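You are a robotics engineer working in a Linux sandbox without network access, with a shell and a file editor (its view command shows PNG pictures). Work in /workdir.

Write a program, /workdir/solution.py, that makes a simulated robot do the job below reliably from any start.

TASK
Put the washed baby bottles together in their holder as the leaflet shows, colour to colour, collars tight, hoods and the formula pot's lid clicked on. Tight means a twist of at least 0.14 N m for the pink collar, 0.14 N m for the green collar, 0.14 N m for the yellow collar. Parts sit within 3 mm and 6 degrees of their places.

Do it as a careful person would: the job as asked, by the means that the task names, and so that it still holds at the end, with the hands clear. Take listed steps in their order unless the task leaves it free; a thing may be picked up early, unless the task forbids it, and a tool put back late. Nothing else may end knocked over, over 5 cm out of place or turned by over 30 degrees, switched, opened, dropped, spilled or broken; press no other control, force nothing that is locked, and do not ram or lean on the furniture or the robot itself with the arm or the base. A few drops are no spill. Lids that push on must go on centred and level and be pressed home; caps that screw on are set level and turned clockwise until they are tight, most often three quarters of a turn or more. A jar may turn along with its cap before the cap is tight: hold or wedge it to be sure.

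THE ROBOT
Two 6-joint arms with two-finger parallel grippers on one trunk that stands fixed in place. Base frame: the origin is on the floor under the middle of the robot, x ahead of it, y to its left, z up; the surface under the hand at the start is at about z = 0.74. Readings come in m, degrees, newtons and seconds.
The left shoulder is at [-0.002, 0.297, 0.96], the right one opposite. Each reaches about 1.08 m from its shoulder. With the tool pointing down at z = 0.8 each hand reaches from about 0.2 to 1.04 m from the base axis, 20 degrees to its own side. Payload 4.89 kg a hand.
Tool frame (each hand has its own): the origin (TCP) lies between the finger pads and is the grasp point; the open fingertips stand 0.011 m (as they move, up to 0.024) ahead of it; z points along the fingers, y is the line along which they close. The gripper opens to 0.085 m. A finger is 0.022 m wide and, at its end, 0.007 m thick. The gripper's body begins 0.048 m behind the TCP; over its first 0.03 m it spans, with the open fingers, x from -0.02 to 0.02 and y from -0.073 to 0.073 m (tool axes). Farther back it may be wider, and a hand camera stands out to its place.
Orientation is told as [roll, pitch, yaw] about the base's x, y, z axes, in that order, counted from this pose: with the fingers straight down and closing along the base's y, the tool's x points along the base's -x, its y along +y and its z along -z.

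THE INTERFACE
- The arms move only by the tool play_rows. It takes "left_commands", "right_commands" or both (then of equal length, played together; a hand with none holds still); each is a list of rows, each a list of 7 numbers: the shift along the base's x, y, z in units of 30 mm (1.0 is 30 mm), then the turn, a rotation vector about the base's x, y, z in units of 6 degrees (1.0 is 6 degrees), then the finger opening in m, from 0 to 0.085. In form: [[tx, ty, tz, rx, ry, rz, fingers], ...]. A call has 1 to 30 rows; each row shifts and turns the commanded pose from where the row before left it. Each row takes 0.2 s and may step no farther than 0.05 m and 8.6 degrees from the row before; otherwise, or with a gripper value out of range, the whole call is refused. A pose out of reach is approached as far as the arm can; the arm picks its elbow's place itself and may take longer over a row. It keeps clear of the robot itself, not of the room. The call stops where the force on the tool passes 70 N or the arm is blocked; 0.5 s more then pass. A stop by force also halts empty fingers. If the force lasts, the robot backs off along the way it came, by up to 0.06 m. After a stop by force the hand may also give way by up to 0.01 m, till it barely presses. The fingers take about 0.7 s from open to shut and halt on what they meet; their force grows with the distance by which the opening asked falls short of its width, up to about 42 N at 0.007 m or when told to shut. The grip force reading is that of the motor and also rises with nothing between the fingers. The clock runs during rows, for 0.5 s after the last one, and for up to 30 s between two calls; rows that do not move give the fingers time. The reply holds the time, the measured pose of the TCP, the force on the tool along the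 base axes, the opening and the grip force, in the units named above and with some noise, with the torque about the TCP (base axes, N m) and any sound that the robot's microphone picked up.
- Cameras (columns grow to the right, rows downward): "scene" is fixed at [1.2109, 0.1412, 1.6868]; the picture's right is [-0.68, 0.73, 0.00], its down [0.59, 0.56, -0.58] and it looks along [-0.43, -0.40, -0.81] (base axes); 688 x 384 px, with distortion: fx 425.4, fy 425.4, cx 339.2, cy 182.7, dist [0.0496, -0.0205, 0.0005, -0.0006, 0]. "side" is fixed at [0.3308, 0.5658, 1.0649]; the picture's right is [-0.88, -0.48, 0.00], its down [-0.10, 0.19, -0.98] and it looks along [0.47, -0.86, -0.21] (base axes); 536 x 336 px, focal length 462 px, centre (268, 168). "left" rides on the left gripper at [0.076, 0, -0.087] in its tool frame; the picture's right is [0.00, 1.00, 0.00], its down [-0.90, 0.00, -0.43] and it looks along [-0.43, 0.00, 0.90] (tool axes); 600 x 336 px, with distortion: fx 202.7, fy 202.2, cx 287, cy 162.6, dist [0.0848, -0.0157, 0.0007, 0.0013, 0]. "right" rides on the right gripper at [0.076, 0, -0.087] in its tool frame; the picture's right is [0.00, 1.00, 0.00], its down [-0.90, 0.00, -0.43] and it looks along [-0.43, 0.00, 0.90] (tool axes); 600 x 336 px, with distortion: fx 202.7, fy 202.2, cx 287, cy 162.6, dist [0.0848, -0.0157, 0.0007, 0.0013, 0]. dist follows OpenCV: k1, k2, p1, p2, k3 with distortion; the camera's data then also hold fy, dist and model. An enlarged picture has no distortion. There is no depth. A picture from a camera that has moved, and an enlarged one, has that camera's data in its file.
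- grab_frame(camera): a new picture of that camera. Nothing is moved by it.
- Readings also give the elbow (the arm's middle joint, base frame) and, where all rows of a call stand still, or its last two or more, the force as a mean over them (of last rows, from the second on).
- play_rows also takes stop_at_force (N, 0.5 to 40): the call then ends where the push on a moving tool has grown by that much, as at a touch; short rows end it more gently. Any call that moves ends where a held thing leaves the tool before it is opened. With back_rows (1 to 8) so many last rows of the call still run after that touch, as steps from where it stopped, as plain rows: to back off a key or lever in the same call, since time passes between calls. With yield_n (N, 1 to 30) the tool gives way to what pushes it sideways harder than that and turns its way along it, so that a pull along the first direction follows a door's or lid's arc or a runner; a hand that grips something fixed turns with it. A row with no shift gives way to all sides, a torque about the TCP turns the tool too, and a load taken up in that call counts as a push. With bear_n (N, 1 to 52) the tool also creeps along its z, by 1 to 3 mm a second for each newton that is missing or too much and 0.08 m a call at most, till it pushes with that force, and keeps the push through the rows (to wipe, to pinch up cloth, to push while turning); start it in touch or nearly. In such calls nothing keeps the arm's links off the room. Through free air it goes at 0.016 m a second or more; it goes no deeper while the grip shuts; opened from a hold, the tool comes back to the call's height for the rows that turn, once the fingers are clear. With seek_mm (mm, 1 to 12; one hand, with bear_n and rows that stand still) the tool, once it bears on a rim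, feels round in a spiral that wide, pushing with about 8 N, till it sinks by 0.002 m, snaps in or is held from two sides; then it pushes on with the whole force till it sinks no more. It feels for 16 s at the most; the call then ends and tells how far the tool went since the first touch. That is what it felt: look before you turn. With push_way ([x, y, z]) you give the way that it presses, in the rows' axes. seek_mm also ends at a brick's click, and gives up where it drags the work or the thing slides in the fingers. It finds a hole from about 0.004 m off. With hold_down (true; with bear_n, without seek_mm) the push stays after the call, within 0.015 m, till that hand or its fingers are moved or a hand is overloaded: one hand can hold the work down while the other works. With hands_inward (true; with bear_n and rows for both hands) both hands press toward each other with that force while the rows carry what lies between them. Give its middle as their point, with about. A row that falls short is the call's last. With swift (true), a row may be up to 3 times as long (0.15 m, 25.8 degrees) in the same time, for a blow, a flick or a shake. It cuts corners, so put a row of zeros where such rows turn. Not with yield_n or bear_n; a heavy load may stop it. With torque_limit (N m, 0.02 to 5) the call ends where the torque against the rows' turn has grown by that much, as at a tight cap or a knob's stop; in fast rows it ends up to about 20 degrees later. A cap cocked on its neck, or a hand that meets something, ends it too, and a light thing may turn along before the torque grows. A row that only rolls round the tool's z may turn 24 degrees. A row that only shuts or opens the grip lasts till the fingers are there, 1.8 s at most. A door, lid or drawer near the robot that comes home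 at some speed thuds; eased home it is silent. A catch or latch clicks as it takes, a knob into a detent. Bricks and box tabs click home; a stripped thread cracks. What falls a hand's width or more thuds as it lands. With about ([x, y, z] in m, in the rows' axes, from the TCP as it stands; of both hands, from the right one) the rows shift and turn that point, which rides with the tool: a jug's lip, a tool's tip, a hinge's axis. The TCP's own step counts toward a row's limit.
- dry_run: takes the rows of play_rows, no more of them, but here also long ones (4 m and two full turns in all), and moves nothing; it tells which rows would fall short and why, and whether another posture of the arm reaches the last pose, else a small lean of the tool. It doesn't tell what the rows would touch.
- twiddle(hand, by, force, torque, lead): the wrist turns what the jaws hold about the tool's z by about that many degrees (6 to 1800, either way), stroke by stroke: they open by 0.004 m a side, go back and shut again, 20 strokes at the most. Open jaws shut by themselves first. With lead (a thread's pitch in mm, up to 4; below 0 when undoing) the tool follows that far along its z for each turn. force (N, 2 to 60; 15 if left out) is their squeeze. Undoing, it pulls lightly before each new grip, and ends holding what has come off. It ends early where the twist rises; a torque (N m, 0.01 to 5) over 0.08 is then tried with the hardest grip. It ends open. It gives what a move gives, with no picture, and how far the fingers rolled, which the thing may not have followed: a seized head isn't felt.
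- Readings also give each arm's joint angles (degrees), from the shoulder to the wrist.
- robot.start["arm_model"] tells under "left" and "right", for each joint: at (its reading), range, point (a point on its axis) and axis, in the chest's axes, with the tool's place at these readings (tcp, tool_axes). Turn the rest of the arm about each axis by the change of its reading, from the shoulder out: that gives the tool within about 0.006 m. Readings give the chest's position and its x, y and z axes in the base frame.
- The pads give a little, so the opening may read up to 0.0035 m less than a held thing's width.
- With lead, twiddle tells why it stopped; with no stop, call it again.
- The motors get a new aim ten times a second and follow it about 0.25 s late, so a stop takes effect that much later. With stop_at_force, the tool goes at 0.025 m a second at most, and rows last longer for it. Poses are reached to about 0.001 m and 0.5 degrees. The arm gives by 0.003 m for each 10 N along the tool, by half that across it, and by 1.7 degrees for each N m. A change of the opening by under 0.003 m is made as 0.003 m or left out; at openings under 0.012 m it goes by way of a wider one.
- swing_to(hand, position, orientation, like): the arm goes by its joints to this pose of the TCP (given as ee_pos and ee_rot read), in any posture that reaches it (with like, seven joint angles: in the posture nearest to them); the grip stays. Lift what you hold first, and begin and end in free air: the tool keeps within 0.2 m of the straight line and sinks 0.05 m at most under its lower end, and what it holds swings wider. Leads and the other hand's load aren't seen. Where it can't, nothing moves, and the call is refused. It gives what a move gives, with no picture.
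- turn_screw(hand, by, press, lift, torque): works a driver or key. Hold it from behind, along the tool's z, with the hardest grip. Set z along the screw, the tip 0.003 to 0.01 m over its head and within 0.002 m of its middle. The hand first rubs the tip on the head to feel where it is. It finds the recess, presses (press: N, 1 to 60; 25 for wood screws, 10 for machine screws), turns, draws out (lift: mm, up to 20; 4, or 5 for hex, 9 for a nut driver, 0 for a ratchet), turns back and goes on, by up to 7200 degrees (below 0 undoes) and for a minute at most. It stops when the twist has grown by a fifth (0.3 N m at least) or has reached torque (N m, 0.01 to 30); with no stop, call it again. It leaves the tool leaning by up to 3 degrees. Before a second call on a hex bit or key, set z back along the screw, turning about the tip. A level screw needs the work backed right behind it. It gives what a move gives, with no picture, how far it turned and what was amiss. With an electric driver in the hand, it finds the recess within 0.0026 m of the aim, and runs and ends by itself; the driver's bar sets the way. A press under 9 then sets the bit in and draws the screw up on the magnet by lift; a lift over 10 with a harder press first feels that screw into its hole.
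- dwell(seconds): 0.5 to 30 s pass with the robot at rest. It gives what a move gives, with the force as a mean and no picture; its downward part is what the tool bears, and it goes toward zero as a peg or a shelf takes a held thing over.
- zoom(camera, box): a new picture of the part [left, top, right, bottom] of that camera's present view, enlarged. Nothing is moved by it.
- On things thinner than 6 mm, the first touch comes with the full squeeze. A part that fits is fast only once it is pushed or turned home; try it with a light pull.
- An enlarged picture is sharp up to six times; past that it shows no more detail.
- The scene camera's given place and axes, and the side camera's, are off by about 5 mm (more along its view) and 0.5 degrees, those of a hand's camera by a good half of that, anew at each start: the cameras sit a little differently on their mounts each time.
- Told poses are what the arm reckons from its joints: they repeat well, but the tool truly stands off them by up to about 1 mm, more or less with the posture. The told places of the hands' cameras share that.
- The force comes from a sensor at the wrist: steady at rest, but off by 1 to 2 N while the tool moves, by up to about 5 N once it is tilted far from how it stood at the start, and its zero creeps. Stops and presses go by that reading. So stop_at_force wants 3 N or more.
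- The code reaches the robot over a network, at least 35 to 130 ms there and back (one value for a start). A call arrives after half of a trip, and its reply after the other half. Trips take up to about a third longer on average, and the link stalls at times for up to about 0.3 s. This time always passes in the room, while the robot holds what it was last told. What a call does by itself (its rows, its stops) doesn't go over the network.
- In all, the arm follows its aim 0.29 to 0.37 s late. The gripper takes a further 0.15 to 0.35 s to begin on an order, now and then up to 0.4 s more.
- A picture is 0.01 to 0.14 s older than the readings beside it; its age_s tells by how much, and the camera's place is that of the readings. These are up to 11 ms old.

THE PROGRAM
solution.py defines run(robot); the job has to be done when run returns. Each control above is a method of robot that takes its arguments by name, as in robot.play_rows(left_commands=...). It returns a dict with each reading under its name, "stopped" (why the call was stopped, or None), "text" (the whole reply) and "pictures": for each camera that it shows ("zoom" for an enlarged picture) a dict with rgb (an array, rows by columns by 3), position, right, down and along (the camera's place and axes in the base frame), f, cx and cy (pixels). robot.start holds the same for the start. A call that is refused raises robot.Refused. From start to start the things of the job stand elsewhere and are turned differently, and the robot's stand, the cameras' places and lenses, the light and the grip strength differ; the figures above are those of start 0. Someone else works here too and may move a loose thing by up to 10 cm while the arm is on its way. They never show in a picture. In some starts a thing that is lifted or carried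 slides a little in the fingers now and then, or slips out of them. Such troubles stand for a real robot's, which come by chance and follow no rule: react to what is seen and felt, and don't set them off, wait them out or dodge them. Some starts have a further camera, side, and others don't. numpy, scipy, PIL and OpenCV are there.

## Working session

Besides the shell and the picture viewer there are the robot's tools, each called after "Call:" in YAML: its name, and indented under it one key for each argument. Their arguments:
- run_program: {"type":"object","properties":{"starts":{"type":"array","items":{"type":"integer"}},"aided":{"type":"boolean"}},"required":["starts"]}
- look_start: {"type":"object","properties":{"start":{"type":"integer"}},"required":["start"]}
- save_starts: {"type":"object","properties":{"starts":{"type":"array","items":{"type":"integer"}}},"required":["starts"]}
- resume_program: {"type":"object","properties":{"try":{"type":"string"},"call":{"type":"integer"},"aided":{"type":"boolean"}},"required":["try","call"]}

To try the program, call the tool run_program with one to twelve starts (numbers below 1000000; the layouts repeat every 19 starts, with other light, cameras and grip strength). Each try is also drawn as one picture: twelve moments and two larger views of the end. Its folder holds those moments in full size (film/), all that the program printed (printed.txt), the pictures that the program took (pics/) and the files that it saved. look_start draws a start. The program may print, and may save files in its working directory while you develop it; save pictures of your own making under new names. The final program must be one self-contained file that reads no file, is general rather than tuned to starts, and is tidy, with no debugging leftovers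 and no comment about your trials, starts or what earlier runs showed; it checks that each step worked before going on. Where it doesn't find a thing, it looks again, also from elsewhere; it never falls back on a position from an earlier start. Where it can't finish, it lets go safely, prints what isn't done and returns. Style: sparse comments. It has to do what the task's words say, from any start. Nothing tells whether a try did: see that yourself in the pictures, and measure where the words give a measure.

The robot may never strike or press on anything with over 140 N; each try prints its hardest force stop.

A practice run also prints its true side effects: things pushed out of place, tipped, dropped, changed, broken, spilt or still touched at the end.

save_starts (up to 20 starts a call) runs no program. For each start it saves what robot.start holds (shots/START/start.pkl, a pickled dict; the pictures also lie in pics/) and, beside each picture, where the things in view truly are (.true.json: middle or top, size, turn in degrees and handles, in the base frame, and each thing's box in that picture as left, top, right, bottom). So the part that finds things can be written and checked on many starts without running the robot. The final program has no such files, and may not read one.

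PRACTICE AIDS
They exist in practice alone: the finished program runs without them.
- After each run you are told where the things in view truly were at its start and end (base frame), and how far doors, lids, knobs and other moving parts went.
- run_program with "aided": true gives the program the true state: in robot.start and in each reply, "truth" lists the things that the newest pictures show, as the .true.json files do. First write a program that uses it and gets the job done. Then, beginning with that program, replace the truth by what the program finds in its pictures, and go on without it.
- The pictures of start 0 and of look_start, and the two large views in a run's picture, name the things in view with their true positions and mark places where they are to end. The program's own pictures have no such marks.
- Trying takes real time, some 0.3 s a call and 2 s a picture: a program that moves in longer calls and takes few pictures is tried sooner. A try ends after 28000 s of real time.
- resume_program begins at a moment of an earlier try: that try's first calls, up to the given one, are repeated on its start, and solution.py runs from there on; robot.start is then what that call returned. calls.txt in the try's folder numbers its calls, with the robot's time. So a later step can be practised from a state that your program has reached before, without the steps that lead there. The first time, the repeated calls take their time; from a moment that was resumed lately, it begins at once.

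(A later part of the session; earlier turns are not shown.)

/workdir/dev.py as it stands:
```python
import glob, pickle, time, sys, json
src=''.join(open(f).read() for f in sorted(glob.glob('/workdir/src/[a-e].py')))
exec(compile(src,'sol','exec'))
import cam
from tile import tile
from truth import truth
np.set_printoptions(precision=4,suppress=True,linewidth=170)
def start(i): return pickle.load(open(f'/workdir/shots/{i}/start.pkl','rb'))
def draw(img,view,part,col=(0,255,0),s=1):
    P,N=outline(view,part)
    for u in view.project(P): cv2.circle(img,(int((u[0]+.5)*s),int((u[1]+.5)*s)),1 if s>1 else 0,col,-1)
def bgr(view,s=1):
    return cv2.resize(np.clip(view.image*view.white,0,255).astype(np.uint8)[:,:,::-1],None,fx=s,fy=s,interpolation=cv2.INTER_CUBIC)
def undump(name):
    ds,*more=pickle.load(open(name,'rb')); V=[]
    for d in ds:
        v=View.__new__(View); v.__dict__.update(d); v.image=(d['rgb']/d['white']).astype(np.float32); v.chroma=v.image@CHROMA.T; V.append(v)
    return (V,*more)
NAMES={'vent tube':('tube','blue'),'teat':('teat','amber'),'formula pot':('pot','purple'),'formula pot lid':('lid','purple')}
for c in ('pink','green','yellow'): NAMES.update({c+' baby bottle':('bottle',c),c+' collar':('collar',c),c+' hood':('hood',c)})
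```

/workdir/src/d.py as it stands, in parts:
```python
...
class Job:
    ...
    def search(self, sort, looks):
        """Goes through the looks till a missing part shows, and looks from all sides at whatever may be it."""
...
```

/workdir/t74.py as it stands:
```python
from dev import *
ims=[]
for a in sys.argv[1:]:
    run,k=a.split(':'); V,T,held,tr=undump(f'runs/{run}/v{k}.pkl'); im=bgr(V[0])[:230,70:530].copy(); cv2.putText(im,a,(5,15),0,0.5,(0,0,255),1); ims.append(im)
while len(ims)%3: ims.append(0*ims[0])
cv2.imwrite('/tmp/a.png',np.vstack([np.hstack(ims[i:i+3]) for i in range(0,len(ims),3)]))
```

View /tmp/a.png

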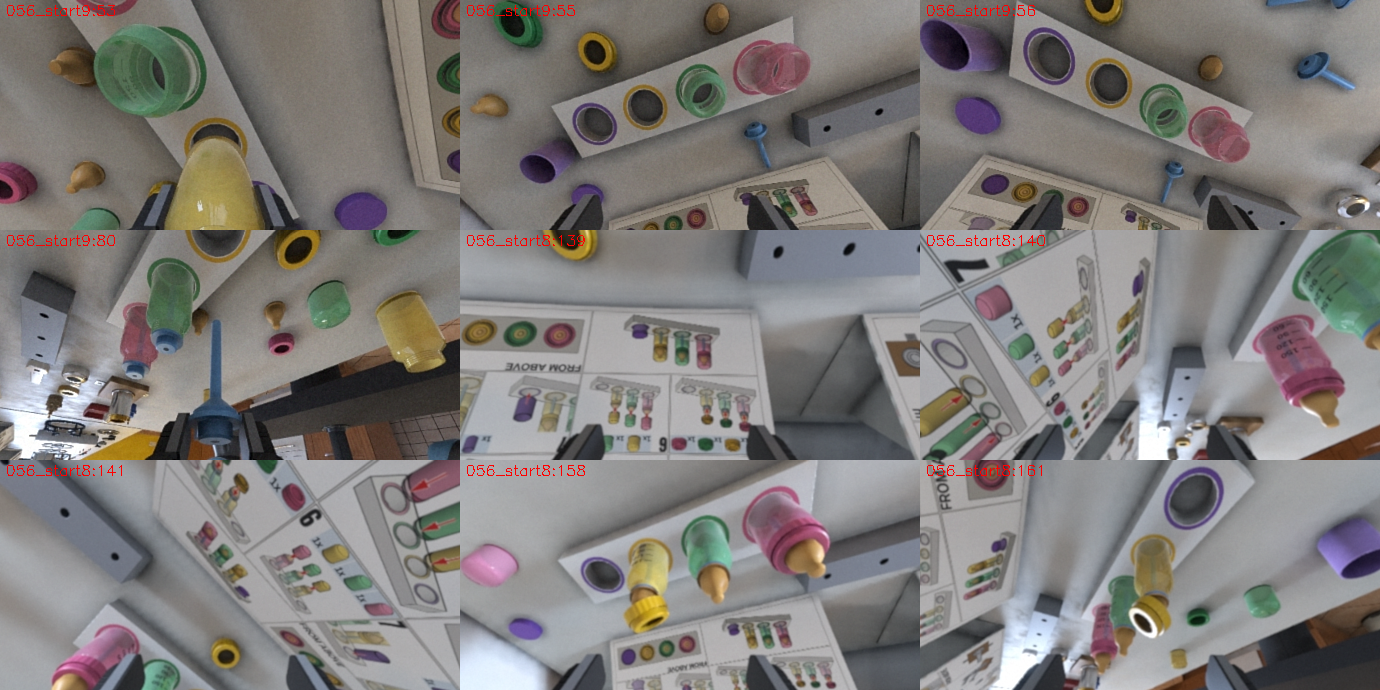

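```bash
cd /workdir && f=runs/056_start4/log.txt; grep -v "  free\|track\|width\|holder" $f | cut -c1-170 | sed -n 8,62p; echo; grep -h "confirm" runs/05[0-6]_*/log.txt runs/04*/log.txt | python -c "
import sys,re,collections
C=collections.Counter()
for l in sys.stdin:
    m=re.search(r'confirm (\w+) ([\d.]+) \[(\S+) (\S+)\]',l)
    if not m: continue
    k,s,a,b=m.groups(); s=float(s); d=(float(a)**2+float(b)**2)**.5
    e=re.search(r'err \[(\S+), (\S+), (\S+)\]',l); true=e and max(abs(float(x)) for x in e.groups())<6
    if s>0.3: C[k,'far' if d>4 else 'mid' if d>2.5 else 'near', 'T' if true else 'F' if e else '?', s>0.4]+=1
for k in sorted(C): print(k,C[k])
"
```

```text
55/v15   seek -3.686e-05 [4.62 -0.971]  it sank and bears again, or i
60/v16 take right bottle yellow [0.718 -0.109 0.795] 0.7059 err [0.6, 1.1, -0.0] tilt 0/0 open 0.07 slant 0 True 
67/v16    ! None heard: thud
67/v16 DROP bottle yellow [0.608 -0.194 0.928]
67/v16 TROUBLE yellow ('bottle',) the part slipped out of the fingers
73/v18   confirm bottle 0.4177 [-7.82 5.48] err [88.7, 26.9, 36.0] tilt 0/90
76/v19 take right tube blue [0.389 -0.087 0.751] 0.871 err [0.4, 1.7, -0.2] tilt 80/80 open 0.054 slant 45 True 
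84/v20   in hand 0.8365 0.032 28.8 0.79 [-0.448 0.368 -2.43] prior err [1.5, 1.2, 1.6] tilt 0/1 fit err [1.0, 1.5, -0.8] tilt 0/1
90/v20   lowered 0.005175 [-0.500 0.300 1.9]
97/v20   tap -0.0007364 tube
99/v21   confirm tube 0.7451 [-0.565 0.511] err [0.4, 1.0, 0.5] tilt 0/0
99/v21   hole [0.121 -0.008] err [0.5, 1.0, 0.5] tilt 0/0
102/v22 take right tube blue [0.382 0.254 0.751] 0.9273 err [0.7, 1.1, 0.2] tilt 80/80 open 0.054 slant 40 True 
110/v23   in hand 0.7935 0.0324 29 0.8116 [-0.033 0.462 -1.12] prior err [-0.5, 0.8, 0.9] tilt 0/1 fit err [-0.5, 1.2, -0.3] tilt 1/1
116/v23   lowered 0.006709 [0.000 1.5 0.600]
123/v23   tap -0.0006364 tube
125/v24   confirm tube 0.8462 [-0.171 0.652] err [0.4, 0.8, 0.5] tilt 0/0
125/v24   hole [0.473 -0.092] err [0.8, 0.7, 0.5] tilt 0/0
128/v25 take right tube blue [0.568 0.214 0.759] 0.8703 err [0.5, 1.9, -0.9] tilt 95/94 open 0.054 slant 55 True 
136/v26   in hand 0.869 0.032 28.2 0.8605 [0.364 0.454 1.05] prior err [0.4, 0.4, -1.2] tilt 0/1 fit err [0.8, 0.8, -0.1] tilt 1/1
143/v26   lowered -0.0006806 [0.700 0.400 1.2]
148/v26   tap -0.007036 tube
149/v26 TROUBLE yellow ('tube',) the part has come off
155/v28   confirm tube 0.8571 [-0.020 0.382] err [1.1, 1.3, 0.5] tilt 0/0
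155/v28   hole [-0.015 0.012] err [1.0, 1.3, 0.5] tilt 0/0
155/v28   confirm tube 1 [0.012 -0.058] err [0.9, 0.9, 0.5] tilt 0/0
155/v28   hole [0.057 0.223] err [0.9, 1.1, 0.5] tilt 0/0
155/v28   patch ('tube', 'blue') [0.630 -0.250 0.765]
163/v32   flat None 0.35
163/v32   pinned (np.True_, array([ 0.6288458 , -0.21236945,  0.77277368]), 'err [0.8, 1.6, -0.2] tilt 67/66')
165/v33 TROUBLE yellow ('tube',) the part is not where it was
171/v35   confirm tube 0.8739 [-0.046 -0.071] err [1.0, 1.3, 0.5] tilt 0/0
171/v35   hole [0.031 -0.087] err [1.0, 1.2, 0.5] tilt 0/0
171/v35   confirm tube 1 [-0.060 -0.306] err [0.9, 0.9, 0.5] tilt 0/0
171/v35   hole [0.014 0.245] err [0.9, 1.1, 0.5] tilt 0/0
172/v35 take right tube blue [0.628 -0.213 0.773] 0.9099 err [0.2, 1.5, 0.1] tilt 67/66 open 0.054 slant -70 False 
177/v35    ! None heard: thud, thud
177/v35 DROP tube blue [0.611 -0.155 1.02]
177/v35 TROUBLE yellow ('tube',) the part slipped out of the fingers
183/v37   confirm tube 0.8818 [0.017 0.115] err [1.1, 1.3, 0.5] tilt 0/0
183/v37   hole [0.007 -0.027] err [1.1, 1.2, 0.5] tilt 0/0
183/v37   confirm tube 1 [-0.193 -0.419] err [0.8, 1.7, 0.5] tilt 0/0
183/v37   hole [0.026 0.098] err [0.8, 1.7, 0.5] tilt 0/0
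183/v37   patch ('tube', 'blue') [0.720 -0.280 0.765]
192/v41   flat err [0.6, 1.6, -0.8] tilt 80/81 0.9118
192/v41   pinned (np.False_, array([ 0.6955898 , -0.29337886,  0.75022282]), 'err [0.6, 1.6, -0.8] tilt 80/81')
195/v42 take right tube blue [0.696 -0.294 0.751] 0.9439 err [0.7, 1.5, -0.0] tilt 80/81 open 0.054 slant 80 False 
204/v43   in hand 0.7552 0.0316 27.9 0.8142 [1.75 1.18 -0.505] prior err [-0.7, -1.0, 1.1] tilt 80/79 fit err [1.1, 0.2, 0.6] tilt 77/79
206/v43   set down [0.460 -0.080 0.751] 0.001423
211/v44 take right tube blue [0.461 -0.079 0.751] 0.8459 err [0.5, 1.7, 0.0] tilt 80/81 open 0.054 slant 40 True 
219/v45   in hand 0.8301 0.032 27.6 0.782 [0.704 0.331 -1.44] prior err [0.6, -0.4, 1.1] tilt 0/0 fit err [1.3, -0.1, -0.3] tilt 1/0
222/v45 TROUBLE yellow ('tube',) the part slipped out of the fingers
228/v47   confirm tube 0.8661 [-0.031 -0.003] err [1.1, 1.2, 0.5] tilt 0/0
228/v47   hole [0.063 0.041] err [1.1, 1.3, 0.5] tilt 0/0
228/v47   confirm tube 1 [-0.041 -0.206] err [0.8, 1.5, 0.5] tilt 0/0

('bottle', 'far', 'F', False) 42
('bottle', 'far', 'F', True) 3
('collar', 'far', 'F', False) 23
('collar', 'mid', 'T', True) 3
('collar', 'near', 'T', False) 2
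('collar', 'near', 'T', True) 45
('lid', 'far', '?', False) 4
('lid', 'far', '?', True) 9
('teat', 'near', 'T', False) 3
('teat', 'near', 'T', True) 233
('tube', 'mid', 'T', True) 1
('tube', 'near', 'T', True) 381
```

```bash
cd /workdir && for d in runs/0[345]*; do if [ -f $d/printed.txt ] && ! grep -q DROP $d/log.txt 2>/dev/null; then n=$(grep -c "slipped\|not in the fingers" $d/printed.txt); [ $n -gt 0 ] && echo -n "$(basename $d):$n "; fi; done; echo; for f in runs/0[345]*/log.txt; do grep -q DROP $f || grep -B4 "TROUBLE.*\(slipped\|not in the fingers\)" $f | grep "take\|in hand\|TROUBLE\|lowered" | cut -c1-75 | awk -v f=$(basename $(dirname $f)) '{printf "%s | ", $0} /TROUBLE/{print f}' | sed 's/right //; s/the part slipped out of the fingers//' | cut -c1-210; done | head -50
```

```text
030_start11:5 030_start16:1 030_start3:1 031_start11:2 031_start12:2 031_start15:4 031_start3:2 033_start20:1 033_start7:2 034_start7:1 035_start100:1 035_start103:1 035_start104:1 035_start111:2 038_start104:1 041_start112:1 041_start113:1 041_start116:1 041_start117:2 041_start122:2 049_start124:1 049_start126:1 049_start127:4 049_start131:3 049_start135:3 051_start127:3 
195/v31   lowered 0.00892 [0.300 -0.500 0.900] | 200/v31 TROUBLE pink ('teat',) the part does not go into its place | 030_start0
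202/v31 TROUBLE in recovery  | 030_start0
420/v67   lowered 0.008776 [0.000 0.900 0.400] | 425/v67 TROUBLE pink ('teat',) the part does not go into its place | 030_start0
427/v67 TROUBLE in recovery  | 030_start0
407/v96 TROUBLE green ('teat',) the part does not go into its place | 030_start10
409/v96 TROUBLE in recovery the arm did not get there: stopped in row | 030_start10
412/v97 TROUBLE in recovery the part is not in the fingers | 030_start10
23/v10 take bottle pink [0.749 -0.469 0.795] 0.8978 err [-1.5, 1.1, - | 31/v10 TROUBLE pink ('bottle',)  | 030_start11
129/v24 take tube blue [0.879 0.155 0.752] 0.843 err [-3.8, 0.0, 0.7] | 135/v24 TROUBLE green ('tube',)  | 030_start11
186/v35 take tube blue [0.879 0.151 0.752] 0.8764 err [-4.0, -0.1, 0. | 195/v36 TROUBLE yellow ('tube',) the part is not in the fingers | 030_start11
207/v40 take tube blue [0.882 0.151 0.752] 0.9036 err [-4.1, 0.5, 0.7 | 215/v41 TROUBLE yellow ('tube',) the part is not in the fingers | 030_start11
227/v45 take tube blue [0.881 0.151 0.752] 0.8725 err [-4.5, 0.7, 0.7 | 236/v46 TROUBLE yellow ('tube',) the part is not in the fingers | 030_start11
522/v56 take hood yellow [0.483 -0.251 0.763] 0.727 err [-0.1, 1.0, 0 | 530/v56 TROUBLE yellow ('hood',)  | 030_start16
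241/v43   lowered 0.008765 [-0.400 -0.300 1.1] | 246/v43 TROUBLE yellow ('teat',) the part does not go into its place | 030_start2
248/v43 TROUBLE in recovery  | 030_start2
204/v32 take teat amber [0.852 -0.152 0.759] 0.7863 err [0.7, 1.4, 0. | 210/v32 TROUBLE green ('teat',)  | 030_start3
251/v39   lowered 0.009589 [-0.100 0.100 0.700] | 256/v39 TROUBLE yellow ('teat',) the part does not go into its place | 030_start3
258/v39 TROUBLE in recovery  | 030_start3
86/v17   lowered -0.0003585 [-0.600 -0.500 1.8] | 91/v18 take tube blue [0.642 0.226 0.751] 0.8161 err [-2.0, 0.3, -0.1 | 96/v18 TROUBLE pink ('tube',)  | 031_start11
321/v51 take collar pink [0.702 -0.115 0.750] 0.8194 err [-1.7, 0.9,  | 328/v51 TROUBLE pink ('collar',)  | 031_start11
286/v48 take collar pink [0.353 0.072 0.750] 0.8456 err [0.5, 0.2, 0. | 293/v48 TROUBLE pink ('collar',)  | 031_start12
620/v64 take hood yellow [0.435 -0.042 0.763] 0.7536 err [0.7, 0.3, 0 | 627/v64 TROUBLE yellow ('hood',)  | 031_start12
207/v33 take teat amber [0.721 -0.562 0.759] 0.9616 err [1.7, -0.1, 0 | 214/v33 TROUBLE yellow ('teat',)  | 031_start15
292/v48 take collar pink [0.422 0.044 0.750] 0.8969 err [1.7, 0.1, 0. | 299/v48 TROUBLE pink ('collar',)  | 031_start15
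629/v71 take pot purple [0.609 -0.468 0.771] 0.8759 err [1.5, -0.1, - | 636/v71 TROUBLE purple ('pot',)  | 031_start15
645/v74 take pot purple [0.606 -0.480 0.771] 0.8737 err [2.0, 0.2, -0 | 652/v74 TROUBLE purple ('pot',)  | 031_start15
145/v28 take left tube blue [0.910 0.077 0.751] 0.8965 err [1.7, 0.1, -0.3] | 150/v28 TROUBLE yellow ('tube',)  | 031_start3
161/v31 take left tube blue [0.912 0.091 0.751] 0.8564 err [1.6, 0.4, 0.0]  | 167/v31 TROUBLE yellow ('tube',)  | 031_start3
561/v55 take pot purple [0.491 -0.647 0.771] 0.8113 err [0.2, 0.9, 0. | 568/v55 TROUBLE purple ('pot',)  | 033_start20
41/v13 take bottle pink [0.638 -0.482 0.795] 0.8873 err [1.9, -0.4, 0 | 48/v13 TROUBLE pink ('bottle',)  | 033_start7
291/v49 take teat amber [0.697 -0.024 0.759] 0.9281 err [0.4, -0.7, - | 298/v49 TROUBLE green ('teat',)  | 033_start7
874/v36 take hood yellow [0.714 0.181 0.763] 0.7487 err [0.3, 0.3, -0 | 881/v36 TROUBLE yellow ('hood',)  | 034_start7
261/v38 take collar pink [0.421 -0.120 0.750] 0.8159 err [0.7, 0.9, 0 | 267/v38 TROUBLE pink ('collar',)  | 038_start104
215/v33 take teat amber [0.543 -0.486 0.759] 0.9444 err [0.6, 1.2, 0. | 220/v33 TROUBLE yellow ('teat',)  | 051_start127
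233/v38 take teat amber [0.530 -0.483 0.759] 0.9119 err [1.2, 1.0, -0 | 240/v38 TROUBLE yellow ('teat',)  | 051_start127
253/v43 take teat amber [0.530 -0.482 0.759] 0.9468 err [-0.1, 1.5, - | 259/v43 TROUBLE yellow ('teat',)  | 051_start127
```

```bash
cd /workdir && cat ed.py; f=runs/056_start4/log.txt; grep "patch\|!\|short of\|take" $f | cut -c1-130 | sed -n 8,50p
```

```text
def sub(f,a,b):
    f='/workdir/src/'+f+'.py'; s=open(f).read(); assert s.count(a)==1,(f,a,s.count(a)); open(f,'w').write(s.replace(a,b))
def span(f,a,b,new):
    f='/workdir/src/'+f+'.py'; s=open(f).read(); assert s.count(a)==1,(f,a,s.count(a)); i=s.index(a); j=s.index(b,i) if b else len(s); open(f,'w').write(s[:i]+new+s[j:])
155/v28   patch ('tube', 'blue') [0.630 -0.250 0.765]
172/v35 take right tube blue [0.628 -0.213 0.773] 0.9099 err [0.2, 1.5, 0.1] tilt 67/66 open 0.054 slant -70 False 
177/v35    ! None heard: thud, thud
183/v37   patch ('tube', 'blue') [0.720 -0.280 0.765]
195/v42 take right tube blue [0.696 -0.294 0.751] 0.9439 err [0.7, 1.5, -0.0] tilt 80/81 open 0.054 slant 80 False 
211/v44 take right tube blue [0.461 -0.079 0.751] 0.8459 err [0.5, 1.7, 0.0] tilt 80/81 open 0.054 slant 40 True 
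228/v47   patch ('tube', 'blue') [0.720 -0.200 0.825]
240/v52 take right tube blue [0.753 -0.182 0.751] 0.8787 err [0.8, 1.2, -0.3] tilt 81/81 open 0.021 slant 80 False 
252/v54   patch ('tube', 'blue') [0.750 -0.140 0.765]
264/v59 take right tube blue [0.751 -0.105 0.751] 0.9023 err [0.7, 1.2, -0.2] tilt 80/81 open 0.021 slant -90 False 
271/v59    ! None heard: thud
277/v61   patch ('tube', 'blue') [0.690 -0.230 0.785]
288/v66 take right tube blue [0.732 -0.233 0.751] 0.9017 err [1.5, 1.3, 0.4] tilt 80/81 open 0.054 slant -80 False 
304/v68 take right tube blue [0.458 -0.080 0.751] 0.8599 err [1.1, 0.6, -0.0] tilt 80/81 open 0.054 slant 40 True 
311/v68    ! None heard: thud, thud, thud
312/v68    ! None heard: thud, thud, thud
333/v78   patch ('tube', 'blue') [0.450 0.350 0.815]
353/v88   patch ('tube', 'blue') [0.470 0.390 0.785]
377/v100   patch ('tube', 'blue') [0.450 0.350 0.815]
397/v110   patch ('tube', 'blue') [0.470 0.390 0.785]
415/v118   patch ('tube', 'blue') [0.450 0.400 0.815]
424/v122 take right tube blue [0.478 0.429 0.737] 0 err [-132.0, 463.6, -85.3] tilt 19/0 open 0.054 slant 25 False 
445/v127 take right teat amber [0.423 -0.226 0.759] 0.8966 err [0.9, 1.3, -0.0] tilt 0/0 open 0.053 slant 0 True 
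466/v130 take right teat amber [0.712 0.223 0.759] 0.8687 err [0.9, 0.9, -0.0] tilt 0/0 open 0.053 slant 0 True 
492/v134 take right collar pink [0.360 0.078 0.750] 0.9185 err [1.8, 1.0, 0.0] tilt 0/0 open 0.068 slant 0 True 
593/v137 take right collar green [0.647 -0.441 0.750] 0.8451 err [0.1, 2.4, -0.0] tilt 0/0 open 0.068 slant -15 True 
600/v137    ! None heard: thud
606/v139   patch ('collar', 'green') [0.660 -0.380 0.765]
622/v146 take right collar green [0.670 -0.373 0.750] 0.8889 err [0.7, 2.3, -0.0] tilt 0/180 open 0.068 slant 0 True 
673/v147    ! None heard: thud
679/v149   patch ('collar', 'green') [0.500 -0.120 0.755]
691/v154 take right collar green [0.523 -0.125 0.750] 0.8397 err [5.4, 1.5, 0.0] tilt 180/180 open 0.068 slant -135 False 
698/v154    ! None heard: thud
704/v156   patch ('collar', 'green') [0.480 -0.120 0.765]
718/v162 take right collar green [0.456 -0.115 0.750] 0.9353 err [0.4, 0.4, -0.0] tilt 0/0 open 0.068 slant 0 True 
793/v165 take right hood pink [0.458 -0.446 0.763] 0.8922 err [0.7, 1.3, -0.0] tilt 0/0 open 0.068 slant -10 True 
817/v166    ! None heard: snap
825/v168 take right hood green [0.464 -0.209 0.763] 0.8902 err [0.4, 1.0, -0.0] tilt 0/0 open 0.068 slant 0 True 
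854/v169    ! None heard: snap
862/v171 take right pot purple [0.803 -0.443 0.771] 0.7734 err [0.5, 1.1, -0.0] tilt 0/0 open 0.07 slant 15 True 
868/v171    ! None heard: thud
874/v173   patch ('pot', 'purple') [0.680 -0.320 0.755]
885/v178 take right pot purple [0.678 -0.293 0.771] 0.8792 err [-0.1, 1.4, -0.0] tilt 0/0 open 0.07 slant 0 True 
```

View /workdir/runs/056_start4/film.png

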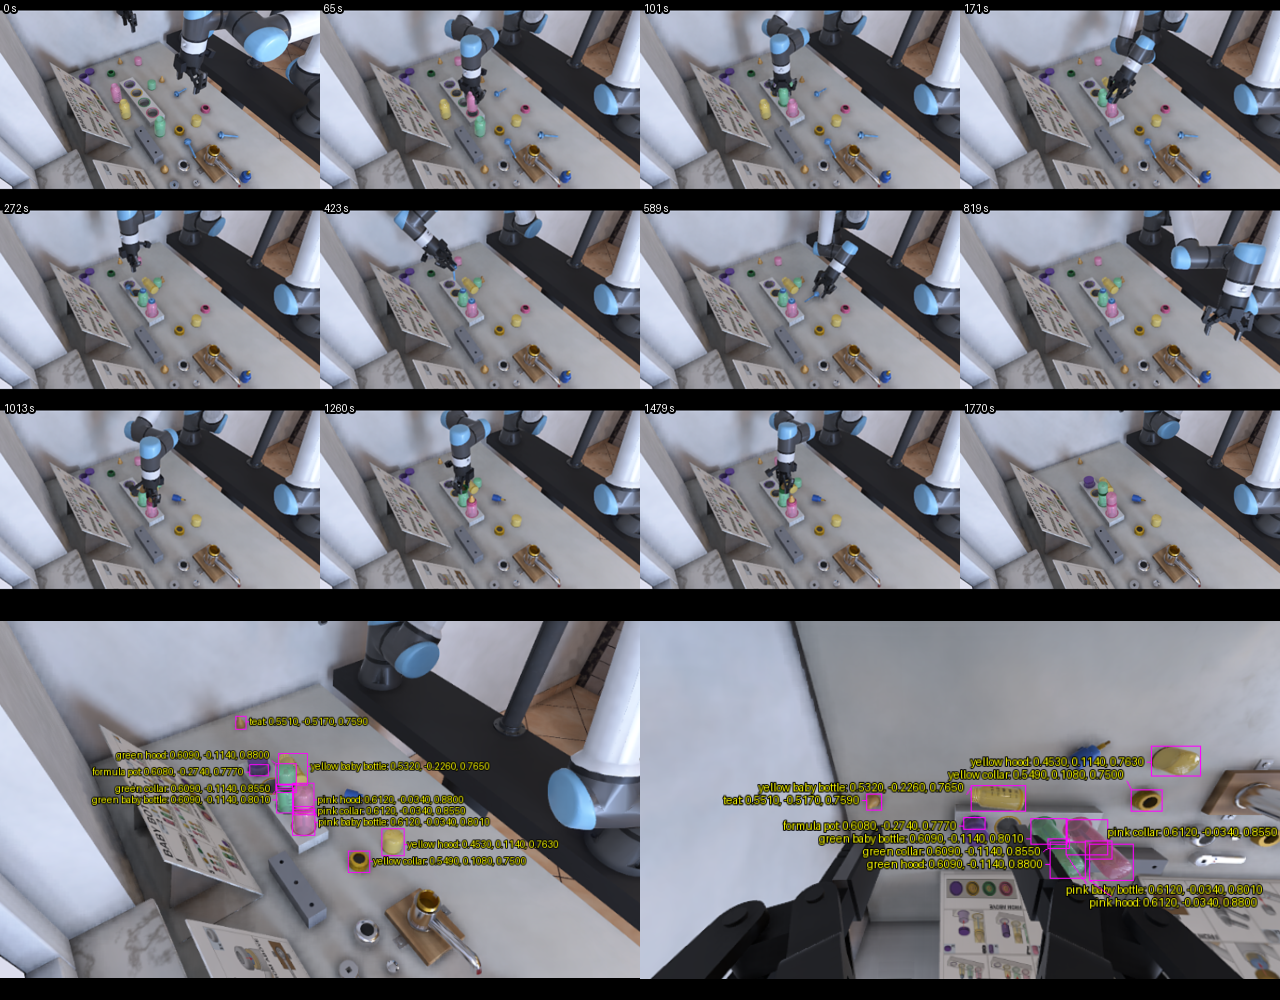

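```bash
cd /workdir && grep -A16 "^415/v118   patch" runs/056_start4/log.txt | cut -c1-160;  grep -A22 "^606/v139   patch" runs/056_start4/log.txt | grep -v " free " | cut -c1-160; grep -h "way up" runs/05[56]*/log.txt | awk '{split($NF,a,"/"); ok=((a[1]>90)==(a[2]>90)); c[ok]++; if(!ok)print} END{print c[1],c[0]}'; python t74.py 056_start4:140 056_start4:141 056_start4:142 056_start4:143 056_start4:144 056_start4:146
```

```text
415/v118   patch ('tube', 'blue') [0.450 0.400 0.815]
423/v122   flat None 0.35
423/v122     free 0.455 -0.03589 True [0.478 0.429 0.737] -140.5 err [-132.0, 463.6, -85.3] tilt 19/0
423/v122     free 0.4413 -0.03531 True [0.476 0.439 0.741] -111 err [-133.8, 473.9, -80.8] tilt 34/0
423/v122     free 0.3236 -0.03504 True [0.485 0.433 0.746] -143 err [-124.9, 468.4, -76.4] tilt 36/0
423/v122     free 0.2964 -0.03678 True [0.461 0.416 0.740] 30.74 err [-148.9, 451.4, -82.3] tilt 17/0
423/v122     free 0.2964 -0.03567 True [0.472 0.414 0.739] 114.9 err [-137.5, 449.2, -83.1] tilt 14/0
423/v122     free 0.3149 -0.03437 True [0.463 0.439 0.746] -72.56 err [-146.6, 474.5, -75.7] tilt 36/0
423/v122   pinned (np.True_, array([0.47798667, 0.42855833, 0.73668384]), 'err [-132.0, 463.6, -85.3] tilt 19/0')
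424/v122 take right tube blue [0.478 0.429 0.737] 0 err [-132.0, 463.6, -85.3] tilt 19/0 open 0.054 slant 25 False 
426/v122   width 0.036 25.7
430/v123   in hand 0.06627 0.036 25.7 0.8143 [0.795 -2.77 0.483] prior err [-150.0, 36.4, -40.1] tilt 81/0 fit err [-149.2, 33.6, -39.6] tilt 79/0
432/v123   set down [0.460 -0.080 0.751] 0.01084
436/v124 TROUBLE yellow ('tube',) the part is not where it was
442/v126   track 0.9984 [-0.215 -0.177]
442/v126   confirm tube 0.8727 [-0.043 -0.014] err [1.0, 1.0, 0.5] tilt 0/0
442/v126   hole [0.057 0.025] err [1.1, 1.1, 0.5] tilt 0/0
606/v139   patch ('collar', 'green') [0.660 -0.380 0.765]
615/v143   flat err [0.3, 1.1, -0.0] tilt 0/180 0.8593
615/v143   pinned (np.False_, array([ 0.6692559 , -0.37392054,  0.74999995]), 'err [0.3, 1.1, -0.0] tilt 0/180')
617/v144   way up -1 err [5.3, 0.3, -0.0] tilt 180/180
622/v146 take right collar green [0.670 -0.373 0.750] 0.8889 err [0.7, 2.3, -0.0] tilt 0/180 open 0.068 slant 0 True 
627/v146   width 0.0468 30.4
630/v147   track 0.9351 [-0.064 -0.291]
630/v147   in hand 0.8028 0.0468 30.2 0.7783 [0.220 -0.412 2.15] prior err [-1.2, 2.8, 0.3] tilt 0/180 fit err [-1.0, 2.3, 2.4] tilt 0/180
636/v147   lowered 0.01831 [-0.500 -0.200 1.6]
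638/v147   hop 0.01801 [0.175 20.8] [-0.600 -0.200 6.6]
642/v147   hop 0.01831 [5.7 28.3] [-0.100 0.300 5.5]
646/v147   hop 0.01831 [0.941 5.94] [-1.3 -0.700 8.3]
650/v147   hop 0.01831 [-6.56 23.5] [-1.1 -1.5 7.1]
654/v147   hop 0.01841 [-21.4 8.72] [-0.500 -2.8 7.5]
658/v147   hop 0.01861 [-1.83 -0.750] [-0.800 -2.7 7.7]
662/v147   hop 0.01821 [2.89 9.64] [-0.900 -2.7 6.5]
666/v147   hop 0.01841 [-2.87 -2.23] [-0.500 -2.7 7.2]
653/v220   way up 1 T?
669/v223   way up 1 T?
849/v159   way up 1 T?
842/v123   way up 1 err [2.0, -1.0, 0.0] tilt 0/180
1133/v357   way up 1 T?
1152/v362   way up 1 T?
1174/v367   way up 1 T?
826/v98   way up 1 T?
1258/v393   way up -1 T?
1293/v399   way up 1 T?
906/v161   way up 1 T?
920/v183   way up 1 T?
1179/v199   way up 1 T?
1276/v333   way up 1 T?
77 14
```

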